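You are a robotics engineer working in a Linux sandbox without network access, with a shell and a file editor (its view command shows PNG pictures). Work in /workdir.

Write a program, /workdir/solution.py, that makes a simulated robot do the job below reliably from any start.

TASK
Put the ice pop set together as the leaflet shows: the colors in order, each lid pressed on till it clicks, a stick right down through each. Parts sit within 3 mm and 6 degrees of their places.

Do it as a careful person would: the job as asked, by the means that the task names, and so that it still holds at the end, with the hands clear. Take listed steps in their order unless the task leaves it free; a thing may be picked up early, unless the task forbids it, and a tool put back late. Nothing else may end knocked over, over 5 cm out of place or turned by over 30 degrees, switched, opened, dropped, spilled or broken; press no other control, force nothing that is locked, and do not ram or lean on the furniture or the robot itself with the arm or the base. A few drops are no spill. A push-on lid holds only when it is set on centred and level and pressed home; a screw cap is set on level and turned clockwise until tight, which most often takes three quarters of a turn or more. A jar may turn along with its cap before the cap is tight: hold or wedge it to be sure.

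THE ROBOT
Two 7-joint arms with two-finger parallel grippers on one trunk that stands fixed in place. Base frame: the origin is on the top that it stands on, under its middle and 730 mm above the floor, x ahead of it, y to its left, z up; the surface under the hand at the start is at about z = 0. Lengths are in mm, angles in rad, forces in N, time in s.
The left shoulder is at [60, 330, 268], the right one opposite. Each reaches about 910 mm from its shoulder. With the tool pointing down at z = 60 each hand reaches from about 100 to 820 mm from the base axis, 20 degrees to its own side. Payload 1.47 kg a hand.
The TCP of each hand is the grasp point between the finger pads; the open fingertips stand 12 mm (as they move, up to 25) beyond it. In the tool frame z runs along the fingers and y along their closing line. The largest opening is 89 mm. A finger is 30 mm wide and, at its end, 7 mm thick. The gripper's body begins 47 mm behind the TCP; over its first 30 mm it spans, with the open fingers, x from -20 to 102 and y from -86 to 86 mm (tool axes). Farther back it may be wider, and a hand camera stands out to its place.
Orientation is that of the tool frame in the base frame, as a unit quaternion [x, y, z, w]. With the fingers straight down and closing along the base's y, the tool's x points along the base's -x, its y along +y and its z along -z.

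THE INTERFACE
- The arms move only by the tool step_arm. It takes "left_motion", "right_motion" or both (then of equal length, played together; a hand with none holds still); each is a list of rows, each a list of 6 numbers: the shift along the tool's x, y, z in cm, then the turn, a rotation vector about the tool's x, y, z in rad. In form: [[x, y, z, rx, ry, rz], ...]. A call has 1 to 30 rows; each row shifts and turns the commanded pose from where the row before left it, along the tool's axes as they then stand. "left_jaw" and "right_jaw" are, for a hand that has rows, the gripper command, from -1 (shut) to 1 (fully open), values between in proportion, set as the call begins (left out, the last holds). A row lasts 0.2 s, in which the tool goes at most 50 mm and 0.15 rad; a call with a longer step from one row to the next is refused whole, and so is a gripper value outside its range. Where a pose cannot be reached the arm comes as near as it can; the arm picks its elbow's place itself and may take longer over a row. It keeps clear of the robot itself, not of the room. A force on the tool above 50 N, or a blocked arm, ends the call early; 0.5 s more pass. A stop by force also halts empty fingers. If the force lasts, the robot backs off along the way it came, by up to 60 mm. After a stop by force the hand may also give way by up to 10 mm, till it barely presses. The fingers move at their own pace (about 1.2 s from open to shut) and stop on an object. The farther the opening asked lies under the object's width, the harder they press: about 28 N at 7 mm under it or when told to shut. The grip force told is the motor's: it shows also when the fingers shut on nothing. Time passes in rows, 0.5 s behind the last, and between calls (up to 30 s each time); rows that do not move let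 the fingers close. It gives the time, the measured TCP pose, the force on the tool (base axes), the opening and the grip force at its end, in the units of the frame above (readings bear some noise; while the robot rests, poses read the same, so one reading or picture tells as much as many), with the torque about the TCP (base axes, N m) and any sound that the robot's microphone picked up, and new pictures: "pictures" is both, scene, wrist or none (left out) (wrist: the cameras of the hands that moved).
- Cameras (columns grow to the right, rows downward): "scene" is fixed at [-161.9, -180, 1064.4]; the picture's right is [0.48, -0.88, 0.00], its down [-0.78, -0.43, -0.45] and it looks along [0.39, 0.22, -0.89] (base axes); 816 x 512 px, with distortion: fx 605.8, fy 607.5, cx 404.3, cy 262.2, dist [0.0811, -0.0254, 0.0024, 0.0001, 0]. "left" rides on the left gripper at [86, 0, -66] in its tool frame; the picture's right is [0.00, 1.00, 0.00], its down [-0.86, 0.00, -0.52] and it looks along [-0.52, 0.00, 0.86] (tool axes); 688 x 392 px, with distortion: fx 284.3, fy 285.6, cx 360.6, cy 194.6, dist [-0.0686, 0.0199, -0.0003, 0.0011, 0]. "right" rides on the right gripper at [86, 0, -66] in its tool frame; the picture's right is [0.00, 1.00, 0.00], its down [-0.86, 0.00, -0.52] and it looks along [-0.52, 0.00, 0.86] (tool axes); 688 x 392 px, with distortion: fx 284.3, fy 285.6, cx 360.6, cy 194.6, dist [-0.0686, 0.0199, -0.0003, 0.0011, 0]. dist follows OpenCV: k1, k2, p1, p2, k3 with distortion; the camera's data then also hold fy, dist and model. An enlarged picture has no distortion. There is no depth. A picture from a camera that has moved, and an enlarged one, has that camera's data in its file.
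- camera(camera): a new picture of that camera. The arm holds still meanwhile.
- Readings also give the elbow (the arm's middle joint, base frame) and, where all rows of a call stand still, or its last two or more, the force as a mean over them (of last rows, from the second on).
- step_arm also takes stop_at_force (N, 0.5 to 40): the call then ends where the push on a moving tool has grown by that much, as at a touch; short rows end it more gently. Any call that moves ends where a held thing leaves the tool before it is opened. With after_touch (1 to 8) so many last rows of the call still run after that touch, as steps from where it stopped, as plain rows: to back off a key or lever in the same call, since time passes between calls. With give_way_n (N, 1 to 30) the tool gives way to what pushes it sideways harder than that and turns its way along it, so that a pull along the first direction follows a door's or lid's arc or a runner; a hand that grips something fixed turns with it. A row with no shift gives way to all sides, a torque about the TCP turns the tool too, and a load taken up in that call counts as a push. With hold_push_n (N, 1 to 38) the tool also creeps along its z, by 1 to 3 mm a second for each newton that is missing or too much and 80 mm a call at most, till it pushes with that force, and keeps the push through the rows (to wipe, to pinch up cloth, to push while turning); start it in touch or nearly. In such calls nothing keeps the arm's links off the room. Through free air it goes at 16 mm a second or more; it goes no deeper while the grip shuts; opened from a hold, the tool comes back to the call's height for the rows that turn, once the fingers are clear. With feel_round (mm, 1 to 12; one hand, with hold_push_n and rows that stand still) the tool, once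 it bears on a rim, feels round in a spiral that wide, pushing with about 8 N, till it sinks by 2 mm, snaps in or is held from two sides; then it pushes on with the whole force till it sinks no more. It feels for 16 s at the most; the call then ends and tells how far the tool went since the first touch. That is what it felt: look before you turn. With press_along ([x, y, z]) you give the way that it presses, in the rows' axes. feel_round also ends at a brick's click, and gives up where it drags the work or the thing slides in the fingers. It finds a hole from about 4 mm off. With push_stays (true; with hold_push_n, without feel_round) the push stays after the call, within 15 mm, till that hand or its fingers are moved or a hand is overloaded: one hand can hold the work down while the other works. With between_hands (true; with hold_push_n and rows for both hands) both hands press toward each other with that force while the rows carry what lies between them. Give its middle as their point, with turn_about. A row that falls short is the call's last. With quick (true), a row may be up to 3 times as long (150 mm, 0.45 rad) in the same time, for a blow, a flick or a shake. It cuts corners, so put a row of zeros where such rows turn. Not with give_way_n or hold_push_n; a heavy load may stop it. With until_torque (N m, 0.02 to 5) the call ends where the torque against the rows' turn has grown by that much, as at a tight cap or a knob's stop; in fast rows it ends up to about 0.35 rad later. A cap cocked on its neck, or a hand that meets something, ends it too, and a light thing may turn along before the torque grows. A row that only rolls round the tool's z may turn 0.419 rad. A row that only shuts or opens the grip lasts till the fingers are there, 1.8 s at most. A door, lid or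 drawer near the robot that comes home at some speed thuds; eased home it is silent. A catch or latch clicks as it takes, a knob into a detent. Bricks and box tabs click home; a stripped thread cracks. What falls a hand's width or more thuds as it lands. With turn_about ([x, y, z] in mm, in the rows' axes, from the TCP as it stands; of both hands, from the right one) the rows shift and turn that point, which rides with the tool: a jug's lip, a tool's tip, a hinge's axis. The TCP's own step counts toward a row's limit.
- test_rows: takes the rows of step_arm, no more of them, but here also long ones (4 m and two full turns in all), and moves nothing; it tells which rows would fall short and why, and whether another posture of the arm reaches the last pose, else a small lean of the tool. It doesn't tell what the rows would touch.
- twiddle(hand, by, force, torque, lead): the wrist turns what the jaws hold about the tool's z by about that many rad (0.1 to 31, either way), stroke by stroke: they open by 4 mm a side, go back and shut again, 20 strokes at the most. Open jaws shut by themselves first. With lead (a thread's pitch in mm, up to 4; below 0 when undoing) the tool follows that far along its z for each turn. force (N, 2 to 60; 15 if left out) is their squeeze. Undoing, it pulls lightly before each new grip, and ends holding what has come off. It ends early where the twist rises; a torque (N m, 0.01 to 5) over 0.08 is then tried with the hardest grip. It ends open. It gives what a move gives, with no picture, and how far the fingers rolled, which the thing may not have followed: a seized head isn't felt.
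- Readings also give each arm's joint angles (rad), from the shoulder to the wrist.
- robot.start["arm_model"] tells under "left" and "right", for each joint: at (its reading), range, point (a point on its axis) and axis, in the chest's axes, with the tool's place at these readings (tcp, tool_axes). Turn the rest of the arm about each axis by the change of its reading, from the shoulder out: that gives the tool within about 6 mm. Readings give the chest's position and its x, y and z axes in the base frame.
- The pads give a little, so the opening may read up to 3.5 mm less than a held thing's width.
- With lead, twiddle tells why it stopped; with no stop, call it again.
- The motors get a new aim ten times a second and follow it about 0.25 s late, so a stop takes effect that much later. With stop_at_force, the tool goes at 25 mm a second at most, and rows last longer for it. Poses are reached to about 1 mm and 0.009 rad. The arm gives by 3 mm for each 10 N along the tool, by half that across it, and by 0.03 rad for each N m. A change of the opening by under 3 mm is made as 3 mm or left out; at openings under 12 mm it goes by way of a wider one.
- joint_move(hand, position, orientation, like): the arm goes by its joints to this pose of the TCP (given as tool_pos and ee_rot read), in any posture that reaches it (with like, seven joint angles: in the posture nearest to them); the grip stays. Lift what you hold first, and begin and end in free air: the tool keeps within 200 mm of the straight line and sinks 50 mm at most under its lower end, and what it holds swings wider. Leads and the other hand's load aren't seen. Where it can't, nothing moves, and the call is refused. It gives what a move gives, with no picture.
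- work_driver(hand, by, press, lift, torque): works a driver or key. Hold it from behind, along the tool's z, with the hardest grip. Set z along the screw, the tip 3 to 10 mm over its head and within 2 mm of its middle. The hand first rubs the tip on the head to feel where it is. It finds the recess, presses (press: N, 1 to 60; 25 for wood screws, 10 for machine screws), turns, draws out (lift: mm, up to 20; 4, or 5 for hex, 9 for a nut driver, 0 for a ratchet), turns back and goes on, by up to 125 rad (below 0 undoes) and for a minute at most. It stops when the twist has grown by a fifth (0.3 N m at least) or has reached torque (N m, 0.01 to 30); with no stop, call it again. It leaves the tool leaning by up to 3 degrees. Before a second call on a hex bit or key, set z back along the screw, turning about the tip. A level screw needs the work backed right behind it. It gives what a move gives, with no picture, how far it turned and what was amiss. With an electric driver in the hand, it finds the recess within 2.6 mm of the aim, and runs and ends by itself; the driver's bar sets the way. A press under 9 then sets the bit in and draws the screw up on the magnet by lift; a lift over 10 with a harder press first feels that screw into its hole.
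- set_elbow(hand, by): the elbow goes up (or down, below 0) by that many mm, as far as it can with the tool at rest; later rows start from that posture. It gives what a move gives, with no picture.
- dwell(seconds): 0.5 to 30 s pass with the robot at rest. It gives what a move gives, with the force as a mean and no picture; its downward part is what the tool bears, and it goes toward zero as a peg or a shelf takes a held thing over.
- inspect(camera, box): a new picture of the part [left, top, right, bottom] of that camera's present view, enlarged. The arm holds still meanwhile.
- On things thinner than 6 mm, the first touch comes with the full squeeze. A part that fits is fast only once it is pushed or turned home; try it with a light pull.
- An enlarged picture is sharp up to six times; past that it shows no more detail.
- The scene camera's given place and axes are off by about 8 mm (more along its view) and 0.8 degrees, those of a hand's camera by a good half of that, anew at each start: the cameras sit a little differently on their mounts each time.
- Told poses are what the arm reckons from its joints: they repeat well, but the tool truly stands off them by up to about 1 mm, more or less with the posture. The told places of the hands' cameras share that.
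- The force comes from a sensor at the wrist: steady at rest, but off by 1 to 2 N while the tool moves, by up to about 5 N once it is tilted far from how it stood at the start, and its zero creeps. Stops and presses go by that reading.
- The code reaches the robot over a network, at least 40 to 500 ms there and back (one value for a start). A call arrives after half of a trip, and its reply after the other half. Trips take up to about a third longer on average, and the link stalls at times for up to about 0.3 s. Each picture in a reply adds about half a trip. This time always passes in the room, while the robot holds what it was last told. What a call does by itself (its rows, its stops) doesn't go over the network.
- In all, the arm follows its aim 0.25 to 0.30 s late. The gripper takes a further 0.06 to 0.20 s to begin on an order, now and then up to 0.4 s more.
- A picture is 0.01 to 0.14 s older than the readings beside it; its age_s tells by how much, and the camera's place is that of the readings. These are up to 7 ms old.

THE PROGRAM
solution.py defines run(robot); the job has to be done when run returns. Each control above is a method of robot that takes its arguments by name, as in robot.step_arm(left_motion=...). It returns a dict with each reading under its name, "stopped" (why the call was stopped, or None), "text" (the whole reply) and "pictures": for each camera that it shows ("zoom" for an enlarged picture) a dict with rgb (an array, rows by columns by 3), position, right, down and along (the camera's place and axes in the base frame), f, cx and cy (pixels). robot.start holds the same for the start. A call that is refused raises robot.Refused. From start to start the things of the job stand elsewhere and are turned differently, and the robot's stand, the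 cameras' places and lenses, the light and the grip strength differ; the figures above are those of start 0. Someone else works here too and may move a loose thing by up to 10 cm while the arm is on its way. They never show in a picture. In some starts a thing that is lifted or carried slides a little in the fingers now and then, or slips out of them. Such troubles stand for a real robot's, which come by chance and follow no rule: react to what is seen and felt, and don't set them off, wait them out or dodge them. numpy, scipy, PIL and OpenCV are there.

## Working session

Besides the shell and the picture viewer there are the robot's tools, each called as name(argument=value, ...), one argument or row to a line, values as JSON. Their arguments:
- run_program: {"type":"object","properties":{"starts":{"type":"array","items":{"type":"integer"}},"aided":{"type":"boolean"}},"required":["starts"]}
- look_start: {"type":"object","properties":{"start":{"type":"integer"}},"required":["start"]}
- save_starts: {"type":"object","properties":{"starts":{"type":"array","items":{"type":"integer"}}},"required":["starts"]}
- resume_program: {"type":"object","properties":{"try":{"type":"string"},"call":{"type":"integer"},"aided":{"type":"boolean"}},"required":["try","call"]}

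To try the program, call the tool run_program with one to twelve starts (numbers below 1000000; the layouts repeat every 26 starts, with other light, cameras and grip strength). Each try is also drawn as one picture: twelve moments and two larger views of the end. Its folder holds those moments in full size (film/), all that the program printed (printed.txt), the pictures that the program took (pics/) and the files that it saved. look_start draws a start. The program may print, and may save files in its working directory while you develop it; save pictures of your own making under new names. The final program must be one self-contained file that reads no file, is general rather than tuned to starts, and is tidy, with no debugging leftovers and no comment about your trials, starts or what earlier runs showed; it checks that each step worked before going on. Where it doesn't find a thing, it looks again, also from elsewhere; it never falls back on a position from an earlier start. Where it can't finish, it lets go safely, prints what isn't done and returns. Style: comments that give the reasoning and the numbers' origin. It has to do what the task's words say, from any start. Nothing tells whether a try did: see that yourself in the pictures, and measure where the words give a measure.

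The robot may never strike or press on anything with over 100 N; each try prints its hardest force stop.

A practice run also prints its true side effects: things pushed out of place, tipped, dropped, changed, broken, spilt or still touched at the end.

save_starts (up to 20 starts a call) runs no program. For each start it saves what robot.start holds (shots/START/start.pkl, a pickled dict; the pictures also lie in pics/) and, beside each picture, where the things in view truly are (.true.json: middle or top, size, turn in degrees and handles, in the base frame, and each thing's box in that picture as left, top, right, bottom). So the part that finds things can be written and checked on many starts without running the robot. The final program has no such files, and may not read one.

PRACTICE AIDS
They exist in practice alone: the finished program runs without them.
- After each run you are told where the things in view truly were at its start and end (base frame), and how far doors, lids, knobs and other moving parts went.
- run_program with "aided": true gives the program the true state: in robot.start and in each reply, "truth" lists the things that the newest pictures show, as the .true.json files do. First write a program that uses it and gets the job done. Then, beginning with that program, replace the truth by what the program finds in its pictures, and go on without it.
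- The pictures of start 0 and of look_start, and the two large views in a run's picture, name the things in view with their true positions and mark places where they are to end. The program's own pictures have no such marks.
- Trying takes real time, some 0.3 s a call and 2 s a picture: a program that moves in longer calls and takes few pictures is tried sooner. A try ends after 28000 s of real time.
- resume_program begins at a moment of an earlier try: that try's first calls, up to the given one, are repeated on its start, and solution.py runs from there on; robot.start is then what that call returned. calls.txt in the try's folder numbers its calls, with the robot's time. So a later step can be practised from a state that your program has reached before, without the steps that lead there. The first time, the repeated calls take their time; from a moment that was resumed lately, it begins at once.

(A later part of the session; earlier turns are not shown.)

```bash
cd /workdir && ls && wc -l src/*.py && cat build.sh && cat src/a_geometry.py
```

```text
build.sh
lib0.py
pics
probe.py
runs
shots
solution.py
src
start0
tmp
  284 src/a_geometry.py
  222 src/b_vision.py
  163 src/c_fitting.py
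   85 src/d_finding.py
  213 src/e_arms.py
  230 src/f_robot.py
  175 src/g_survey.py
  151 src/h_planning.py
  220 src/i_handling.py
   51 src/k_job.py
   58 src/z_dev.py
 1852 total
#!/bin/bash
cd /workdir; cat src/[a-y]_*.py src/z_dev.py $1 > solution.py; python -m pyflakes solution.py 2>/dev/null; python -c "import ast;ast.parse(open('solution.py').read())"; wc -l solution.py
"""Puts the ice pop set together: stands, rack plate, molds, lids, sticks, as on the leaflet.

Everything is found by fitting models of the parts to the hand cameras' pictures. The two arms
disagree by a millimetre or more, so the hand that carries a part also measures its seat.
Lengths are in mm, angles in degrees (joint angles in rad), poses are 4 x 4 matrices.
"""
import copy
import itertools

import cv2
import numpy as np
from scipy import ndimage
from scipy.sparse.csgraph import dijkstra
from scipy.spatial.transform import Rotation

HANDS = ("left", "right")
UP = np.array([0.0, 0.0, 1.0])


class Trouble(Exception):
    """A step did not work; the message says which."""


class Missing(Trouble):
    """A thing is not where it was last seen."""

    def __init__(self, thing):
        super().__init__(f"the {thing.name} is not where it was")
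        self.thing = thing


# ---------------------------------------------------------------------------------------------
# Frames
# ---------------------------------------------------------------------------------------------

def frame(at=(0, 0, 0), yaw=0.0, pitch=0.0, roll=0.0):
    pose = np.eye(4)
    pose[:3, :3] = Rotation.from_euler("ZYX", [yaw, pitch, roll], degrees=True).as_matrix()
    pose[:3, 3] = at
    return pose


def screw(step):
    """The pose of six numbers: a shift and a rotation vector."""
    pose = np.eye(4)
    pose[:3, :3] = Rotation.from_rotvec(step[3:], degrees=True).as_matrix()
    pose[:3, 3] = step[:3]
    return pose


def inverse(pose):
    return np.linalg.inv(pose)


def carry(pose, points):
    return np.asarray(points, float) @ pose[:3, :3].T + pose[:3, 3]


def shifted(pose, by):
    return frame(by) @ pose


def yaw_of(pose):
    return np.degrees(np.arctan2(pose[1, 0], pose[0, 0]))


def lean_of(pose):
    """The angle between the pose's z and straight up."""
    return np.degrees(np.arccos(np.clip(pose[2, 2], -1, 1)))


def distance(a, b):
    return np.linalg.norm(a[:3, 3] - b[:3, 3])


def angle_between(a, b):
    return np.degrees(Rotation.from_matrix(a[:3, :3].T @ b[:3, :3]).magnitude())


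def wrapped(angle, period=360.0):
    return (angle + period / 2) % period - period / 2


def unit(vectors):
    return vectors / np.maximum(np.linalg.norm(vectors, axis=-1, keepdims=True), 1e-9)


def tool_down(at, yaw=0.0, tilt=0.0):
    """Fingers down. At yaw 0 the camera is on the -x side; at tilt 31 it looks straight down."""
    return frame(at, yaw, 180.0 + tilt)


# ---------------------------------------------------------------------------------------------
# Shapes: unions of convex pieces, for outlines in pictures and for clearance
# ---------------------------------------------------------------------------------------------

class Piece:
    """A convex piece: its corners, and what encloses it: a box of these half sizes, grown
    sideways by radius and then to all sides by padding."""

    def __init__(self, corners, middle, half, radius=0.0, padding=0.0):
        self.corners = np.array(corners, float)
        self.middle = np.array(middle, float)
        self.size = np.array([*half, radius, padding], float)


def box(x, y, z):
    spans = np.array([x, y, z], float)
    return Piece(list(itertools.product(*spans)), spans.mean(1), abs(np.diff(spans))[:, 0] / 2)


def ring(radius, z, centre=(0, 0), count=40):
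    turn = np.arange(count) * 2 * np.pi / count
    return np.c_[centre[0] + radius * np.cos(turn), centre[1] + radius * np.sin(turn),
                 np.full(count, float(z))]


def lathe(*profile, centre=(0, 0)):
    """A turned piece from a convex profile of (radius, z)."""
    radii, heights = np.array(profile, float).T
    return Piece(np.vstack([ring(r, z, centre) for r, z in profile]),
                 (*centre, (heights.min() + heights.max()) / 2),
                 (0, 0, np.ptp(heights) / 2), radii.max())


def outline(x, y, z):
    """A level rectangle, counter-clockwise from above."""
    return np.array([[x[0], y[0], z], [x[1], y[0], z], [x[1], y[1], z], [x[0], y[1], z]], float)


class Shape:
    """pieces make the silhouette; marks are (paint, loop): level loops of edges inside it,
    with that paint to their left as seen from above; holes are loops that one sees through.
    The paint "any" stands for a change of colour either way."""

    def __init__(self, pieces, marks=(), holes=(), period=0.0, silhouette="own", blind=None, lit=None):
        self.pieces, self.marks, self.holes = pieces, marks, holes
        self.period = period            # it looks the same after this turn; 0 if it is round
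        self.silhouette = silhouette    # the paint within the silhouette; None if it is of no use
        self.blind = blind              # tells which edge points cannot be trusted
        self.lit = lit                  # the part of it that shows its paint even in the shade
        self.corners = np.vstack([piece.corners for piece in pieces])
        self.low, self.high = self.corners.min(0), self.corners.max(0)
        self.middle = (self.low + self.high) / 2
        self.radius = np.linalg.norm(self.corners - self.middle, axis=1).max()


class Thing:
    """A part or a piece of the room. grip is its pose in the tool while a hand holds it."""

    def __init__(self, name, shape, paint=None, pose=None):
        self.name, self.shape, self.paint, self.pose = name, shape, paint, pose
        self.grip = None
        self.handled = False
        self.seated = False

    def at(self, pose):
        return Thing(self.name, self.shape, self.paint, pose)

    @property
    def middle(self):
        return carry(self.pose, self.shape.middle)


def capsule(start, end, radius):
    """A thing with round ends between two points."""
    length = np.linalg.norm(np.subtract(end, start))
    ball = [(radius * np.cos(a), radius * np.sin(a)) for a in np.radians([0, 40, 75])]
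    corners = [ring(r, z, count=10) for r, h in ball for z in (-h, length + h)]
    corners += [ring(radius, z, count=10) for z in np.arange(60, length, 60)]
    pose = frame(start)
    pose[:3, :3] = Rotation.align_vectors([np.subtract(end, start)], [UP])[0].as_matrix()
    piece = Piece(np.vstack(corners), (0, 0, length / 2), (0, 0, length / 2), padding=radius)
    return Thing("robot", Shape([piece]), pose=pose)


class Solids:
    """The prisms round the pieces of some things; tells how far points are from them."""

    def __init__(self, things):
        self.things = things
        pieces = [(thing.pose, piece) for thing in things for piece in thing.shape.pieces]
        self.poses = np.array([pose for pose, _ in pieces]).reshape(-1, 4, 4)
        self.middles = np.array([carry(pose, piece.middle) for pose, piece in pieces]).reshape(-1, 3)
        self.sizes = np.array([piece.size for _, piece in pieces]).reshape(-1, 5)
        halves = self.sizes[:, :3] + self.sizes[:, 3:4] * (1, 1, 0) + self.sizes[:, 4:]
        self.extents = (abs(self.poses[:, :3, :3]) @ halves[..., None])[..., 0]

    def distance(self, points, within=60.0):
        """Distances beyond within are told as within; inside a prism they are below zero."""
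        flat = points.reshape(-1, 3)
        nearest = np.full(len(flat), float(within))
        columns = np.ascontiguousarray(flat.T)
        lows, highs = self.middles - self.extents - within, self.middles + self.extents + within
        for k in np.flatnonzero((lows < flat.max(0)).all(1) & (highs > flat.min(0)).all(1)):
            near = np.flatnonzero(((columns > lows[k, :, None]) & (columns < highs[k, :, None])).all(0))
            x, y, z = (abs((flat[near] - self.middles[k]) @ self.poses[k, :3, :3]) - self.sizes[k, :3]).T
            side = (np.hypot(np.maximum(x, 0), np.maximum(y, 0))
                    + np.minimum(np.maximum(x, y), 0) - self.sizes[k, 3])
            gap = (np.hypot(np.maximum(side, 0), np.maximum(z, 0))
                   + np.minimum(np.maximum(side, z), 0) - self.sizes[k, 4])
            nearest[near] = np.minimum(nearest[near], gap)
        return nearest.reshape(points.shape[:-1])

    def hide(self, points, eye, step=4.0, margin=1.5):
        """Whether the way from each point to the eye is blocked, or nearly so."""
        if not len(points):
            return np.zeros(0, bool)
        ways = eye - points
        lengths = np.linalg.norm(ways, axis=1)[:, None]
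        along = np.minimum(np.arange(step + 1, lengths.max(), step), lengths - 20) / lengths
        return (self.distance(points[:, None] + along[..., None] * ways[:, None], margin + 2) < margin).any(1)


# The parts' sizes come from enlarged pictures of them, taken from several sides. Each has its
# origin in the middle of its underside. The tray's white strip is on its -y side, so along its
# +x the colours follow as the leaflet's view from above shows them.
COLOURS = ("red", "orange", "yellow", "green", "purple")
PITCH = 50.0                    # between the molds
SOCKET_X, PEG_Y = 138.0, 17.0   # the stands' places in the tray, their pegs' places on them
TRAY_FLOOR, SOCKET_TOP = 4.0, 18.0
STAND_TOP, PEG_TOP = 68.0, 82.0
PLATE_TOP = 10.0
COLLAR_UNDERSIDE, COLLAR_TOP, MOLD_TOP = 62.0, 66.0, 80.0
LID_DECK, LID_TOP = 12.0, 24.0
STICK_LENGTH, STICK_PITCH = 135.0, 36.0
BLOCK_TOP, BLOCK_HOLE_FLOOR = 30.0, 5.0

STRIP = outline((-100, 100), (-45.5, -33.5), TRAY_FLOOR + 0.4)
TRAY = Shape([box((-160, 160), (-50, 50), (0, 12))]
             + [box((x - 13.5, x + 13.5), (-31.5, 31.5), (4, SOCKET_TOP))
                for x in (-SOCKET_X, SOCKET_X)],
             marks=[("white", STRIP)], holes=[STRIP], period=360,
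             # The rim may hide the strip's outer edge, and white labels cover the wall beside it.
             blind=lambda p: (p[:, 1] < -43) & (p[:, 2] < 11) & ((p[:, 2] > 1) | (abs(p[:, 0]) > 96)))
STAND = Shape([box((-10, 10), (-28, 28), (0, 16)), box((-6, 6), (-28, 28), (16, STAND_TOP))]
              + [lathe((3.5, STAND_TOP), (3.5, 80.8), (2.3, PEG_TOP), centre=(0, y))
                 for y in (-PEG_Y, PEG_Y)],
              # In the shade its white sides take the colour of whatever they face.
              marks=[("any", outline((-5.9, 5.9), (-27.9, 27.9), STAND_TOP)),
                     ("any", outline((-9.9, 9.9), (-27.9, 27.9), 16))]
              + [("any", ring(2.3, PEG_TOP, (0, y), 16)) for y in (-PEG_Y, PEG_Y)],
              period=180, silhouette="any", lit=Shape([box((-6, 6), (-28, 28), (STAND_TOP, STAND_TOP + 1))]))
PLATE_HOLES = ([ring(18.23, PLATE_TOP, (PITCH * i, 0))[::-1] for i in range(-2, 3)]
               + [ring(4.2, PLATE_TOP, (x, y), 16)[::-1]
                  for x in (-SOCKET_X, SOCKET_X) for y in (-PEG_Y, PEG_Y)])
PLATE = Shape([box((-150, 150), (-28, 28), (0, PLATE_TOP))],
              marks=[("white", loop) for loop in
                     PLATE_HOLES + [outline((-150, 150), (-28.1, 28.1), PLATE_TOP)]],
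              holes=PLATE_HOLES[:5], period=180, silhouette=None)
MOLD = Shape([lathe((13.2, 0), (18.15, COLLAR_UNDERSIDE)),
              lathe((21.5, COLLAR_UNDERSIDE), (21.5, COLLAR_TOP)),
              lathe((18.5, COLLAR_TOP), (18.5, 79), (17.5, MOLD_TOP))],
             marks=[("light", ring(14.95, MOLD_TOP)[::-1])])
LID = Shape([lathe((22.15, 0), (22.15, LID_DECK)), lathe((8, LID_DECK), (8, LID_TOP))],
            marks=[("light", ring(3.5, 22, count=20)[::-1])])
STICK = Shape([lathe((2.4, 0), (3, 0.6), (3, STICK_LENGTH - 0.6), (2.4, STICK_LENGTH))],
              silhouette="any")
BLOCK = Shape([box((-93, 93), (-30, 30), (0, BLOCK_TOP))], period=180)
# The leaflet lies on a wedge, 420 wide and 303 up its slope, which leans toward its frame's +x.
BOARD_LEAN = 30.0
BOARD = Shape([Piece([(x, y, z) for y in (-210, 210) for x, z in ((0, 0), (0, 303), (170, 98))],
                     (85, 0, 151.5), (85, 210, 151.5))], period=360, silhouette="any",
              lit=Shape([box((0, 1), (-210, 210), (0, 303))]))

UPRIGHT = np.eye(4)
# How the tall parts lie once they have fallen over: on foot and top, on base and collar, flat.
FALLEN = {STAND: frame((0, 0, 11.2), pitch=94.4), MOLD: frame((0, 0, 13.1), pitch=82.4),
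          STICK: frame((0, 0, 3), pitch=90)}


def fingertip_reach(gap):
    """How far the fingertips stand beyond the TCP: they swing on links 55 mm long."""
    return np.sqrt(55.0 ** 2 - (gap / 2 - 9.0) ** 2) - 30.0


def finger_shape(gap):
    """Pads, their backs, knuckles and links, in the tool frame."""
    tip = fingertip_reach(gap)
    return Shape([box((-wide, wide), (side * (gap / 2 + inner), side * (gap / 2 + outer)),
                      (tip - start, tip - end))
                  for side in (-1, 1) for wide, inner, outer, start, end in
                  ((15, 0, 7, 40, 0), (10, 5, 12, 45, 14), (13, 0, 17, 58, 39),
                   (13, -4, 32, 75, 53))])
```

```bash
cd /workdir && cat src/e_arms.py src/f_robot.py
```

```text
# ---------------------------------------------------------------------------------------------
# The arms: kinematics, clearance and ways through the room
# ---------------------------------------------------------------------------------------------

JOINT_MARGIN = 0.06     # rad kept from each joint's ends, so that small corrections still fit
ROOM_MARGIN = 14.0      # what the arm's links keep from everything, over what the fingers keep
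TRAVEL_MARGIN = 28.0    # on long moves, which the robot does not follow exactly

# The stand between the arms: the camera mast's bracket, its foot and its leaning pole.
MAST = [Thing("robot", Shape([box((-130, 74), (-29, 29), (55, 97)), lathe((50, 0), (50, 60))]),
              pose=np.eye(4)),
        capsule((5, 0, 95), (-190, 0, 700), 28)]
# An arm's foot, column and shoulder, and the plugs at its back.
COLUMN = Shape([lathe((64, 0), (64, 14)), lathe((50, 14), (50, 200)), lathe((85, 200), (85, 325)),
                box((-100, -40), (-32, 32), (10, 60))])


def hand_balls(gap):
    """(x, y, z, radius) of balls that fill the hand, in the tool frame. All but the fingers
    are made larger than they are by part of the room's margin."""
    tip, half = fingertip_reach(gap), gap / 2
    balls = []
    for side in (-1, 1):
        balls += [(x, side * (half + 3.5), tip - back, 3.5)
                  for x in (-11.5, -4, 4, 11.5) for back in (3.5, 11, 19, 28)]
        balls += [(x, side * (half + 6), tip - back, 7) for x in (-6, 6) for back in (22, 34)]
        balls += [(0, side * (half + 6), tip - 48, 16), (0, side * (half + 16), tip - 64, 20),
                  (0, side * max(half + 16, 45), -66, 26), (0, side * 34, -88, 36)]
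    balls += [(0, 0, -70, 26), (-18, 0, -108, 44), (0, 0, -150, 50), (0, 0, -195, 52),
              (86, 0, -67, 24), (72, 0, -98, 22), (50, 0, -128, 24)]
    return np.array(balls, float)


def load_balls(shape, grip):
    """Balls that fill a held part, in the tool frame."""
    balls = []
    for piece in shape.pieces:
        half = piece.size[:3] + piece.size[3] * np.array([1, 1, 0])
        radius = max(half.min(), 8.0) if piece.size[3] == 0 else piece.size[3]
        spans = np.maximum(half - radius, 0)
        axes = [np.linspace(-span, span, 1 + int(np.ceil(2 * span / max(1.5 * radius, 15))))
                for span in spans]
        balls += [(*carry(grip, piece.middle + offset), radius) for offset in itertools.product(*axes)]
    return np.array(balls)


class Kinematics:
    """One arm's joints, for many postures at once."""

    # The links' radii round the lines between the joints; their housings stand out to one side.
    UPPER_ARM, ELBOW, FOREARM, WRIST = 80.0, 95.0, 65.0, 62.0

    def __init__(self, start, hand):
        model = start["arm_model"][hand]
        chest = frame(start["chest position"])
        chest[:3, :3] = np.array(start["chest axes"]).T
        self.zero = np.array(model["at"])
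        self.low, self.high = np.array(model["range"]).T + [[JOINT_MARGIN], [-JOINT_MARGIN]]
        self.points = carry(chest, model["point"])
        self.axes = unit(np.array(model["axis"]) @ chest[:3, :3].T)
        tool = frame(model["tcp"])
        tool[:3, :3] = Rotation.from_matrix(np.array(model["tool_axes"]).T).as_matrix()
        self.tool = chest @ tool
        self.shoulder = self.points[0]
        self.column = Thing("robot", COLUMN, pose=frame((*self.shoulder[:2], self.shoulder[2] - 268)))

    def forward(self, joints):
        """The tool's poses, and the joints' points and axes, for rows of joint angles."""
        joints = np.atleast_2d(joints)
        turn, shift = np.tile(np.eye(3), (len(joints), 1, 1)), np.zeros((len(joints), 3))
        points, axes = [], []
        for point, axis, angle in zip(self.points, self.axes, (joints - self.zero).T):
            points.append(turn @ point + shift)
            axes.append(turn @ axis)
            cross = np.cross(np.eye(3), axis)
            turn = turn @ (np.eye(3) + np.sin(angle)[:, None, None] * cross
                           + (1 - np.cos(angle))[:, None, None] * (cross @ cross))
            shift = points[-1] - turn @ point
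        poses = np.tile(np.eye(4), (len(joints), 1, 1))
        poses[:, :3, :3], poses[:, :3, 3] = turn, shift
        return poses @ self.tool, np.stack(points, 1), np.stack(axes, 1)

    def solve(self, targets):
        """Joint angles for tool poses, elbow up and in the arm's own upright plane, and whether
        each is reached within the joints' ranges."""
        targets = np.array(targets).reshape(-1, 4, 4)
        wrists = targets[:, :3, 3] - 247 * targets[:, :3, 2] - self.shoulder
        joints = np.tile([0, 0.1, 0, 1.8, 0, 1.2, 0], (len(targets), 1))
        joints[:, 0] = np.arctan2(wrists[:, 1], wrists[:, 0]) * np.sign(self.axes[0, 2])
        poses, _, axes = self.forward(joints)
        roll = poses[:, :3, :3].transpose(0, 2, 1) @ targets[:, :3, :3]
        joints[:, 6] = (np.arctan2(roll[:, 1, 0] - roll[:, 0, 1], roll[:, 0, 0] + roll[:, 1, 1])
                        * np.sign((axes[:, 6] * poses[:, :3, 2]).sum(1)))
        free = [0, 1, 3, 4, 5, 6]
        busy = np.arange(len(targets))
        for _ in range(25):
            poses, points, axes = self.forward(joints[busy])
            error = np.c_[(targets[busy, :3, 3] - poses[:, :3, 3]) / 300,
                          np.cross(poses[:, :3, :3], targets[busy, :3, :3], axis=1).sum(2) / 2]
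            slope = np.concatenate([np.cross(axes, poses[:, None, :3, 3] - points) / 300, axes], 2)[:, free]
            step = np.linalg.solve(slope @ slope.transpose(0, 2, 1) + 1e-3 * np.eye(6),
                                   slope @ error[..., None])[..., 0]
            joints[np.ix_(busy, free)] += step / np.maximum(abs(step).max(1, keepdims=True) / 0.4, 1)
            busy = busy[abs(error).max(1) > 5e-4]
            if not len(busy):
                break
        joints[:, [0, 6]] = wrapped(joints[:, [0, 6]], 2 * np.pi)
        reached = ((joints > self.low) & (joints < self.high)).all(1) & (joints[:, 3] > 0.55)   # not stretched out
        reached[busy] = False
        return joints, reached

    def skeleton(self, joints):
        """Tool poses, and the line from the shoulder over the elbow to the flange."""
        poses, points, axes = self.forward(joints)
        away = unit(((points[:, 4] - points[:, 3]) * axes[:, 4]).sum(1, keepdims=True) * axes[:, 4])
        return poses, np.stack([points[:, 1], points[:, 2], points[:, 3], points[:, 4] - 250 * away,
                                points[:, 4], poses[:, :3, 3] - 235 * poses[:, :3, 2]], 1)

    def links(self, joints):
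        """The arm as things; the last three are its wrist and hand."""
        (pose,), (line,) = self.skeleton(joints)
        return [self.column, capsule(line[0], line[1], self.UPPER_ARM),
                capsule(line[2], line[3], self.ELBOW - 15), capsule(line[3], line[4], self.FOREARM),
                capsule(line[4], line[5], self.WRIST), capsule(line[5], carry(pose, (0, 0, -60)), 75),
                capsule(*carry(pose, [(86, 0, -67), (0, 0, 0)]), 35)]


class Room:
    """What one arm has to keep clear of, with the hand open by gap and these balls as its load.
    The hand also keeps above the level floor."""

    def __init__(self, kinematics, things, walls, gap, load=(), floor=0.0):
        self.kinematics, self.walls, self.floor = kinematics, walls, floor
        self.solids, self.column = Solids(things), Solids([kinematics.column])
        self.balls = np.vstack([hand_balls(gap), np.reshape(load, (-1, 4))])

    def clearance(self, joints, grasping=False):
        """The least distance in each posture. Grasping fingers may come close to the table."""
        kin = self.kinematics
        poses, line = kin.skeleton(joints)
        hand = self.balls[:, :3] @ poses[:, :3, :3].transpose(0, 2, 1) + poses[:, None, :3, 3]
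        links = [(0, 1, 0.4, kin.UPPER_ARM), (0, 1, 0.7, kin.UPPER_ARM), (0, 1, 1, kin.UPPER_ARM),
                 (2, 3, 0, kin.ELBOW), (2, 3, 1, kin.FOREARM), (3, 4, 0.33, kin.FOREARM),
                 (3, 4, 0.67, kin.FOREARM), (4, 5, 0, kin.WRIST), (4, 5, 1, kin.WRIST)]
        arm = np.stack([line[:, a] + share * (line[:, b] - line[:, a]) for a, b, share, _ in links], 1)
        centres = np.concatenate([arm, hand], 1)
        radii = np.r_[[link[3] + ROOM_MARGIN for link in links], self.balls[:, 3]]
        gaps = np.empty(centres.shape[:2])
        for group in (radii > 30, radii <= 30):
            gaps[:, group] = self.solids.distance(centres[:, group], radii[group].max() + 40)
        gaps -= radii
        for normal, place in self.walls:
            gaps = np.minimum(gaps, place - ROOM_MARGIN - centres @ normal - radii)
        height = centres[..., 2] - radii
        height[:, len(links):] -= self.floor
        gaps = np.minimum(gaps, np.where(grasping & (radii < 10) & (height > 0.5), np.inf, height))
        upper = line[:, 1:2] - line[:, :1]
        share = np.clip(((hand - line[:, :1]) * upper).sum(2) / (upper ** 2).sum(2), 0, 1)
        own = np.minimum(np.linalg.norm(hand - line[:, :1] - share[..., None] * upper, axis=2) - 60,
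                         self.column.distance(hand, 100)) - self.balls[:, 3]
        return np.minimum(np.minimum(gaps.min(1), own.min(1)), 40.0)

    def way(self, start, goal, margin, attempt):
        """Postures to pass on the way from start to goal, each reached from the last by turning
        the joints evenly; None if there is no such way. It is the shortest way through a net
        of postures above and around the two, whose links are tested as they are needed."""
        kin = self.kinematics
        ends = self.clearance([start, goal])
        targets = []
        for pose in kin.forward([start, goal])[0]:
            outward = unit((pose[:3, 3] - kin.shoulder) * (1, 1, 0))
            targets += [shifted(pose, rise * UP + out * outward)
                        for rise in (0, 60, 130, 220) for out in (0, -70, 70) if rise or out]
        near, reached = kin.solve(targets)
        nodes = [start, goal, *near[reached]]
        high = kin.solve([tool_down(kin.shoulder + (radius, 0, z - kin.shoulder[2]), 180)
                          for radius, z in ((290, 330), (400, 300), (330, 440))])[0]
        for share, roll, posture in itertools.product((0, 0.25, 0.5, 0.75, 1), (0, 0.5, 1), high):
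            nodes.append(np.r_[start[0] + start[2] + share * (goal[0] - start[0] - start[2]),
                               posture[1:6], start[6] + roll * (goal[6] - start[6])])
        nodes = np.array(nodes)
        lengths = np.linalg.norm((nodes[:, None] - nodes) * (1, 1, 0.7, 0.8, 0.4, 0.4, 0.25), axis=2) + 0.25
        if attempt:
            lengths *= 1 + np.random.default_rng(attempt).random(lengths.shape)
            lengths[0, 1] = np.inf
        tight = 2 + np.flatnonzero(self.clearance(nodes[2:]) < min(margin, ends.min()))
        lengths[tight] = lengths[:, tight] = np.inf
        tested = set()
        for _ in range(150):
            costs, before = dijkstra(np.where(np.isfinite(lengths), lengths, 0), indices=0,
                                     return_predecessors=True)
            if not np.isfinite(costs[1]):
                return None
            chain = [1]
            while chain[0]:
                chain.insert(0, before[chain[0]])
            for a, b in zip(chain, chain[1:]):
                if (a, b) not in tested:
                    share = np.linspace(0, 1, 6 + int(abs(nodes[b] - nodes[a]).max() / 0.06))
                    postures = nodes[a] + share[:, None] * (nodes[b] - nodes[a])
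                    # Near its two ends the way may be as tight as they are.
                    places = kin.forward(np.vstack([start, goal, postures]))[0][:, :3, 3]
                    away = np.linalg.norm(places[2:, None] - places[:2], axis=2)
                    need = np.minimum((ends - 3 + 0.1 * away).min(1), margin)
                    if (self.clearance(postures) < need).any():
                        lengths[a, b] = np.inf
                        break
                    tested.add((a, b))
            else:
                return list(nodes[chain[1:]])
        return None


# ---------------------------------------------------------------------------------------------
# The robot in its room: moving and taking pictures
# ---------------------------------------------------------------------------------------------

WIDEST = 88.8           # the opening at a jaw command of 1
LOOKING_GAP = 10.0      # nearly shut fingers hide the least of the picture


class Arm:
    """One arm, as the latest readings tell it."""

    def __init__(self, hand, start, readings):
        self.hand, self.readings = hand, readings
        self.kinematics = Kinematics(start, hand)
        self.mount = np.eye(4)      # the camera's true pose in its told one
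        self.view = None            # its latest wide picture
        self.load = None
        self.parked = False

    @property
    def pose(self):
        pose = frame(self.readings[self.hand + "_tool_pos"])
        pose[:3, :3] = Rotation.from_quat(self.readings[self.hand + "_ee_rot"]).as_matrix()
        return pose

    @property
    def joints(self):
        return np.array(self.readings[self.hand + "_joint angles"], float)

    @property
    def gap(self):
        return self.readings[self.hand + "_finger_gap"]

    @property
    def force(self):
        return np.array(self.readings[self.hand + "_contact_force"], float)


def rows_through(poses, stride):
    """step_arm's rows along straight lines through the poses, at most stride mm a row."""
    rows = []
    for here, there in zip(poses, poses[1:]):
        change = inverse(here) @ there
        turn = Rotation.from_matrix(change[:3, :3]).as_rotvec()
        count = int(np.ceil(max(distance(here, there) / stride, np.linalg.norm(turn) / 0.1, 1e-6)))
        for k in range(count):
            shift = Rotation.from_rotvec(turn * k / count).inv().apply(change[:3, 3]) / count
            rows.append([*(shift / 10).tolist(), *(turn / count).tolist()])
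    return rows


class Workplace:
    """The robot, and what it knows of the things around it."""

    def __init__(self, robot):
        self.robot = robot
        self.readings = dict(robot.start)
        self.arms = [Arm(hand, robot.start, self.readings) for hand in HANDS]
        self.things = []
        self.sides = []             # of the table
        self.floor = 0.0            # the hands keep above this level
        self.at_rest = True

    def call(self, control, **arguments):
        self.readings.update(getattr(self.robot, control)(**arguments))
        self.at_rest = control == "dwell"
        for arm in self.arms:
            if arm.load:
                arm.load.pose = arm.pose @ arm.load.grip

    @property
    def walls(self):
        """A wall rises from the table's far edge, and the robot may stand at an angle to it. So
        each edge that faces within 70 degrees of straight ahead is taken for a wall."""
        return [(normal, place) for normal, place, _ in self.sides if normal[0] > 0.34]

    def other(self, arm):
        return self.arms[arm is self.arms[0]]

    def known(self, *but):
        return [thing for thing in self.things if thing.pose is not None and thing not in but]

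    def links(self, arm):
        """What this arm's camera may see of the robot."""
        other = self.other(arm)
        return MAST + arm.kinematics.links(arm.joints)[:-3] + other.kinematics.links(other.joints)

    def room(self, arm, gap, but=(), load=(), floor=None):
        """The room for a plan; the other arm will make way, all but its column."""
        fixed = MAST + [self.other(arm).kinematics.column]
        return Room(arm.kinematics, self.known(arm.load, *but) + fixed, self.walls, gap, load,
                    self.floor if floor is None else floor)

    def reach(self, arm, poses):
        """Joint angles for the poses, and which are reached. A hand swings about 450 mm wide of
        its shoulder, so it cannot get past a wall that is closer than that."""
        kin = arm.kinematics
        joints, reached = kin.solve(poses)
        for normal, place in self.walls:
            if place - kin.shoulder @ normal < 450:
                facing = np.arctan2(normal[1], normal[0]) * np.sign(kin.axes[0, 2])
                reached &= (joints[:, 0] > facing) == (arm.joints[0] + arm.joints[2] > facing)
        return joints, reached

    # Moving ------------------------------------------------------------------------------------

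    def glide(self, arm, *poses, stride=35.0, gap=None, pause=0, **options):
        """Short straight moves. They count from the measured pose, so they also take up what the
        arm lags behind its aim."""
        rows = rows_through([arm.pose, *poses], stride) + [[0.0] * 6] * pause
        if gap is not None:
            options[arm.hand + "_jaw"] = float(np.clip(2 * gap / WIDEST - 1, -1, 1))
        arm.parked = False
        for first in range(0, len(rows), 30):
            self.call("step_arm", **{arm.hand + "_motion": rows[first:first + 30]}, **options)
            if self.readings["stopped"]:
                break
        self.at_rest = pause > 1
        return not self.readings["stopped"]

    def set_jaws(self, arm, gap):
        parked = arm.parked
        self.glide(arm, gap=gap, pause=1)
        arm.parked = parked

    def travel(self, arm, pose):
        """A long move, by the joints, round everything that is known."""
        kin, other = arm.kinematics, self.other(arm)
        (goal,), (reached,) = kin.solve(pose)
        load = load_balls(arm.load.shape, arm.load.grip) if arm.load else ()
        obstacles = self.known(arm.load) + MAST + other.kinematics.links(other.joints)
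        room = Room(kin, obstacles, self.walls, arm.gap, load, self.floor)
        arm.parked = False
        margin = TRAVEL_MARGIN
        for attempt in range(5 * reached):
            way = room.way(arm.joints, goal, margin, attempt) or room.way(arm.joints, goal, margin / 2, attempt)
            if not way:
                break
            try:
                for joints in way:
                    # joint_move keeps near the straight line, so wide swings go in pieces.
                    count = 1 + int(abs(joints - arm.joints)[:6].max() / 1.1)
                    for like in np.linspace(arm.joints, joints, count + 1)[1:]:
                        self.turn_joints(arm, pose if np.allclose(like, goal) else kin.forward(like)[0][0], like)
                return
            except self.robot.Refused:
                continue
        raise Trouble(f"the {arm.hand} arm finds no way to {np.round(pose[:3, 3])}")

    def turn_joints(self, arm, pose, like):
        self.call("joint_move", hand=arm.hand, position=pose[:3, 3].tolist(), like=like.tolist(),
                  orientation=Rotation.from_matrix(pose[:3, :3]).as_quat().tolist())
        if self.readings["stopped"]:
            raise Trouble(f"the {arm.hand} arm was stopped: {self.readings['stopped']}")

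    def park(self, arm, postures=None):
        """Swings the arm away from the work, and clear of these postures of the other arm."""
        kin, other = arm.kinematics, self.other(arm)
        postures = [other.joints] if postures is None else postures

        def spare(things):
            return Room(other.kinematics, things, [], WIDEST / 2).clearance(postures, True).min()

        if arm.parked and spare(kin.links(arm.joints)) > spare([kin.column]) - 5:
            return
        side = np.sign(kin.shoulder[1])
        poses, joints = self.stations(arm, [
            tool_down(carry(frame(kin.shoulder * (1, 1, 0), side * bearing), (radius, 0, z)), side * bearing + 180)
            for bearing in range(-140, 161, 20)
            for radius, z in ((220, 540), (300, 400), (370, 400), (440, 400), (320, 560))])
        if len(poses):
            places = poses[:, :3, 3]
            # Far from the work and the other arm, but not stretched out over the table's edge.
            costs = (-np.minimum(np.linalg.norm(places[:, :2] - (300, -150 * side), axis=1), 750) / 30
                     + np.linalg.norm(places[:, :2] - kin.shoulder[:2], axis=1) / 50
                     + abs(joints - arm.joints)[:, :4].sum(1)
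                     - [spare(kin.links(each)) for each in joints])
            for k in costs.argsort()[:3]:
                try:
                    self.travel(arm, poses[k])
                except Trouble:
                    continue
                arm.parked = True
                return
        raise Trouble(f"there is no place to park the {arm.hand} arm")

    def go(self, arm, pose, postures=None):
        """Travels there once the other arm has made way for that, or for these postures."""
        self.park(self.other(arm), arm.kinematics.solve(pose)[0] if postures is None else postures)
        self.travel(arm, pose)

    # Looking -----------------------------------------------------------------------------------

    def settle(self):
        """A picture is older than its camera's told place, so the arm has to be still."""
        if not self.at_rest:
            self.call("dwell", seconds=0.5)

    def look(self, arm):
        self.settle()
        picture = self.robot.camera(camera=arm.hand)["pictures"][arm.hand]
        arm.view = View(picture, arm.mount, arm.gap, robot=self.links(arm), arm=arm)
        return arm.view

    def zoom(self, arm, points, margin):
        """An enlarged picture of these points and margin mm around them; None if out of view."""
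        self.settle()
        wide = arm.view.from_tool(arm.pose)
        wide.remount(arm.mount)
        pixels = wide.project(points)
        border = margin * wide.scale_at(points.mean(0)) + 5
        size = np.array([wide.width, wide.height])
        low, high = np.clip([pixels.min(0) - border, pixels.max(0) + border], 0, size - 1)
        if (high - low < 12).any():
            return None
        # The enlarged picture has the wide one's shape; more than six times shows nothing new.
        half = size * np.clip(((high - low) / size).max(), 1 / 6, 1) / 2
        middle = np.clip((low + high) / 2, half, size - half)
        window = [int(v) for v in (*np.ceil(middle - half), *np.floor(middle + half))]
        picture = self.robot.inspect(camera=arm.hand, box=window)["pictures"]["zoom"]
        return View(picture, arm.mount, arm.gap, arm.view.gray, self.links(arm), arm)

    def stations(self, arm, poses):
        """Those of the poses that the empty hand can go to with room to spare, and their joints."""
        joints, reached = self.reach(arm, poses)
        if reached.any():
            reached[reached] = self.room(arm, arm.gap).clearance(joints[reached]) > TRAVEL_MARGIN
        return np.array(poses)[reached], joints[reached]
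```

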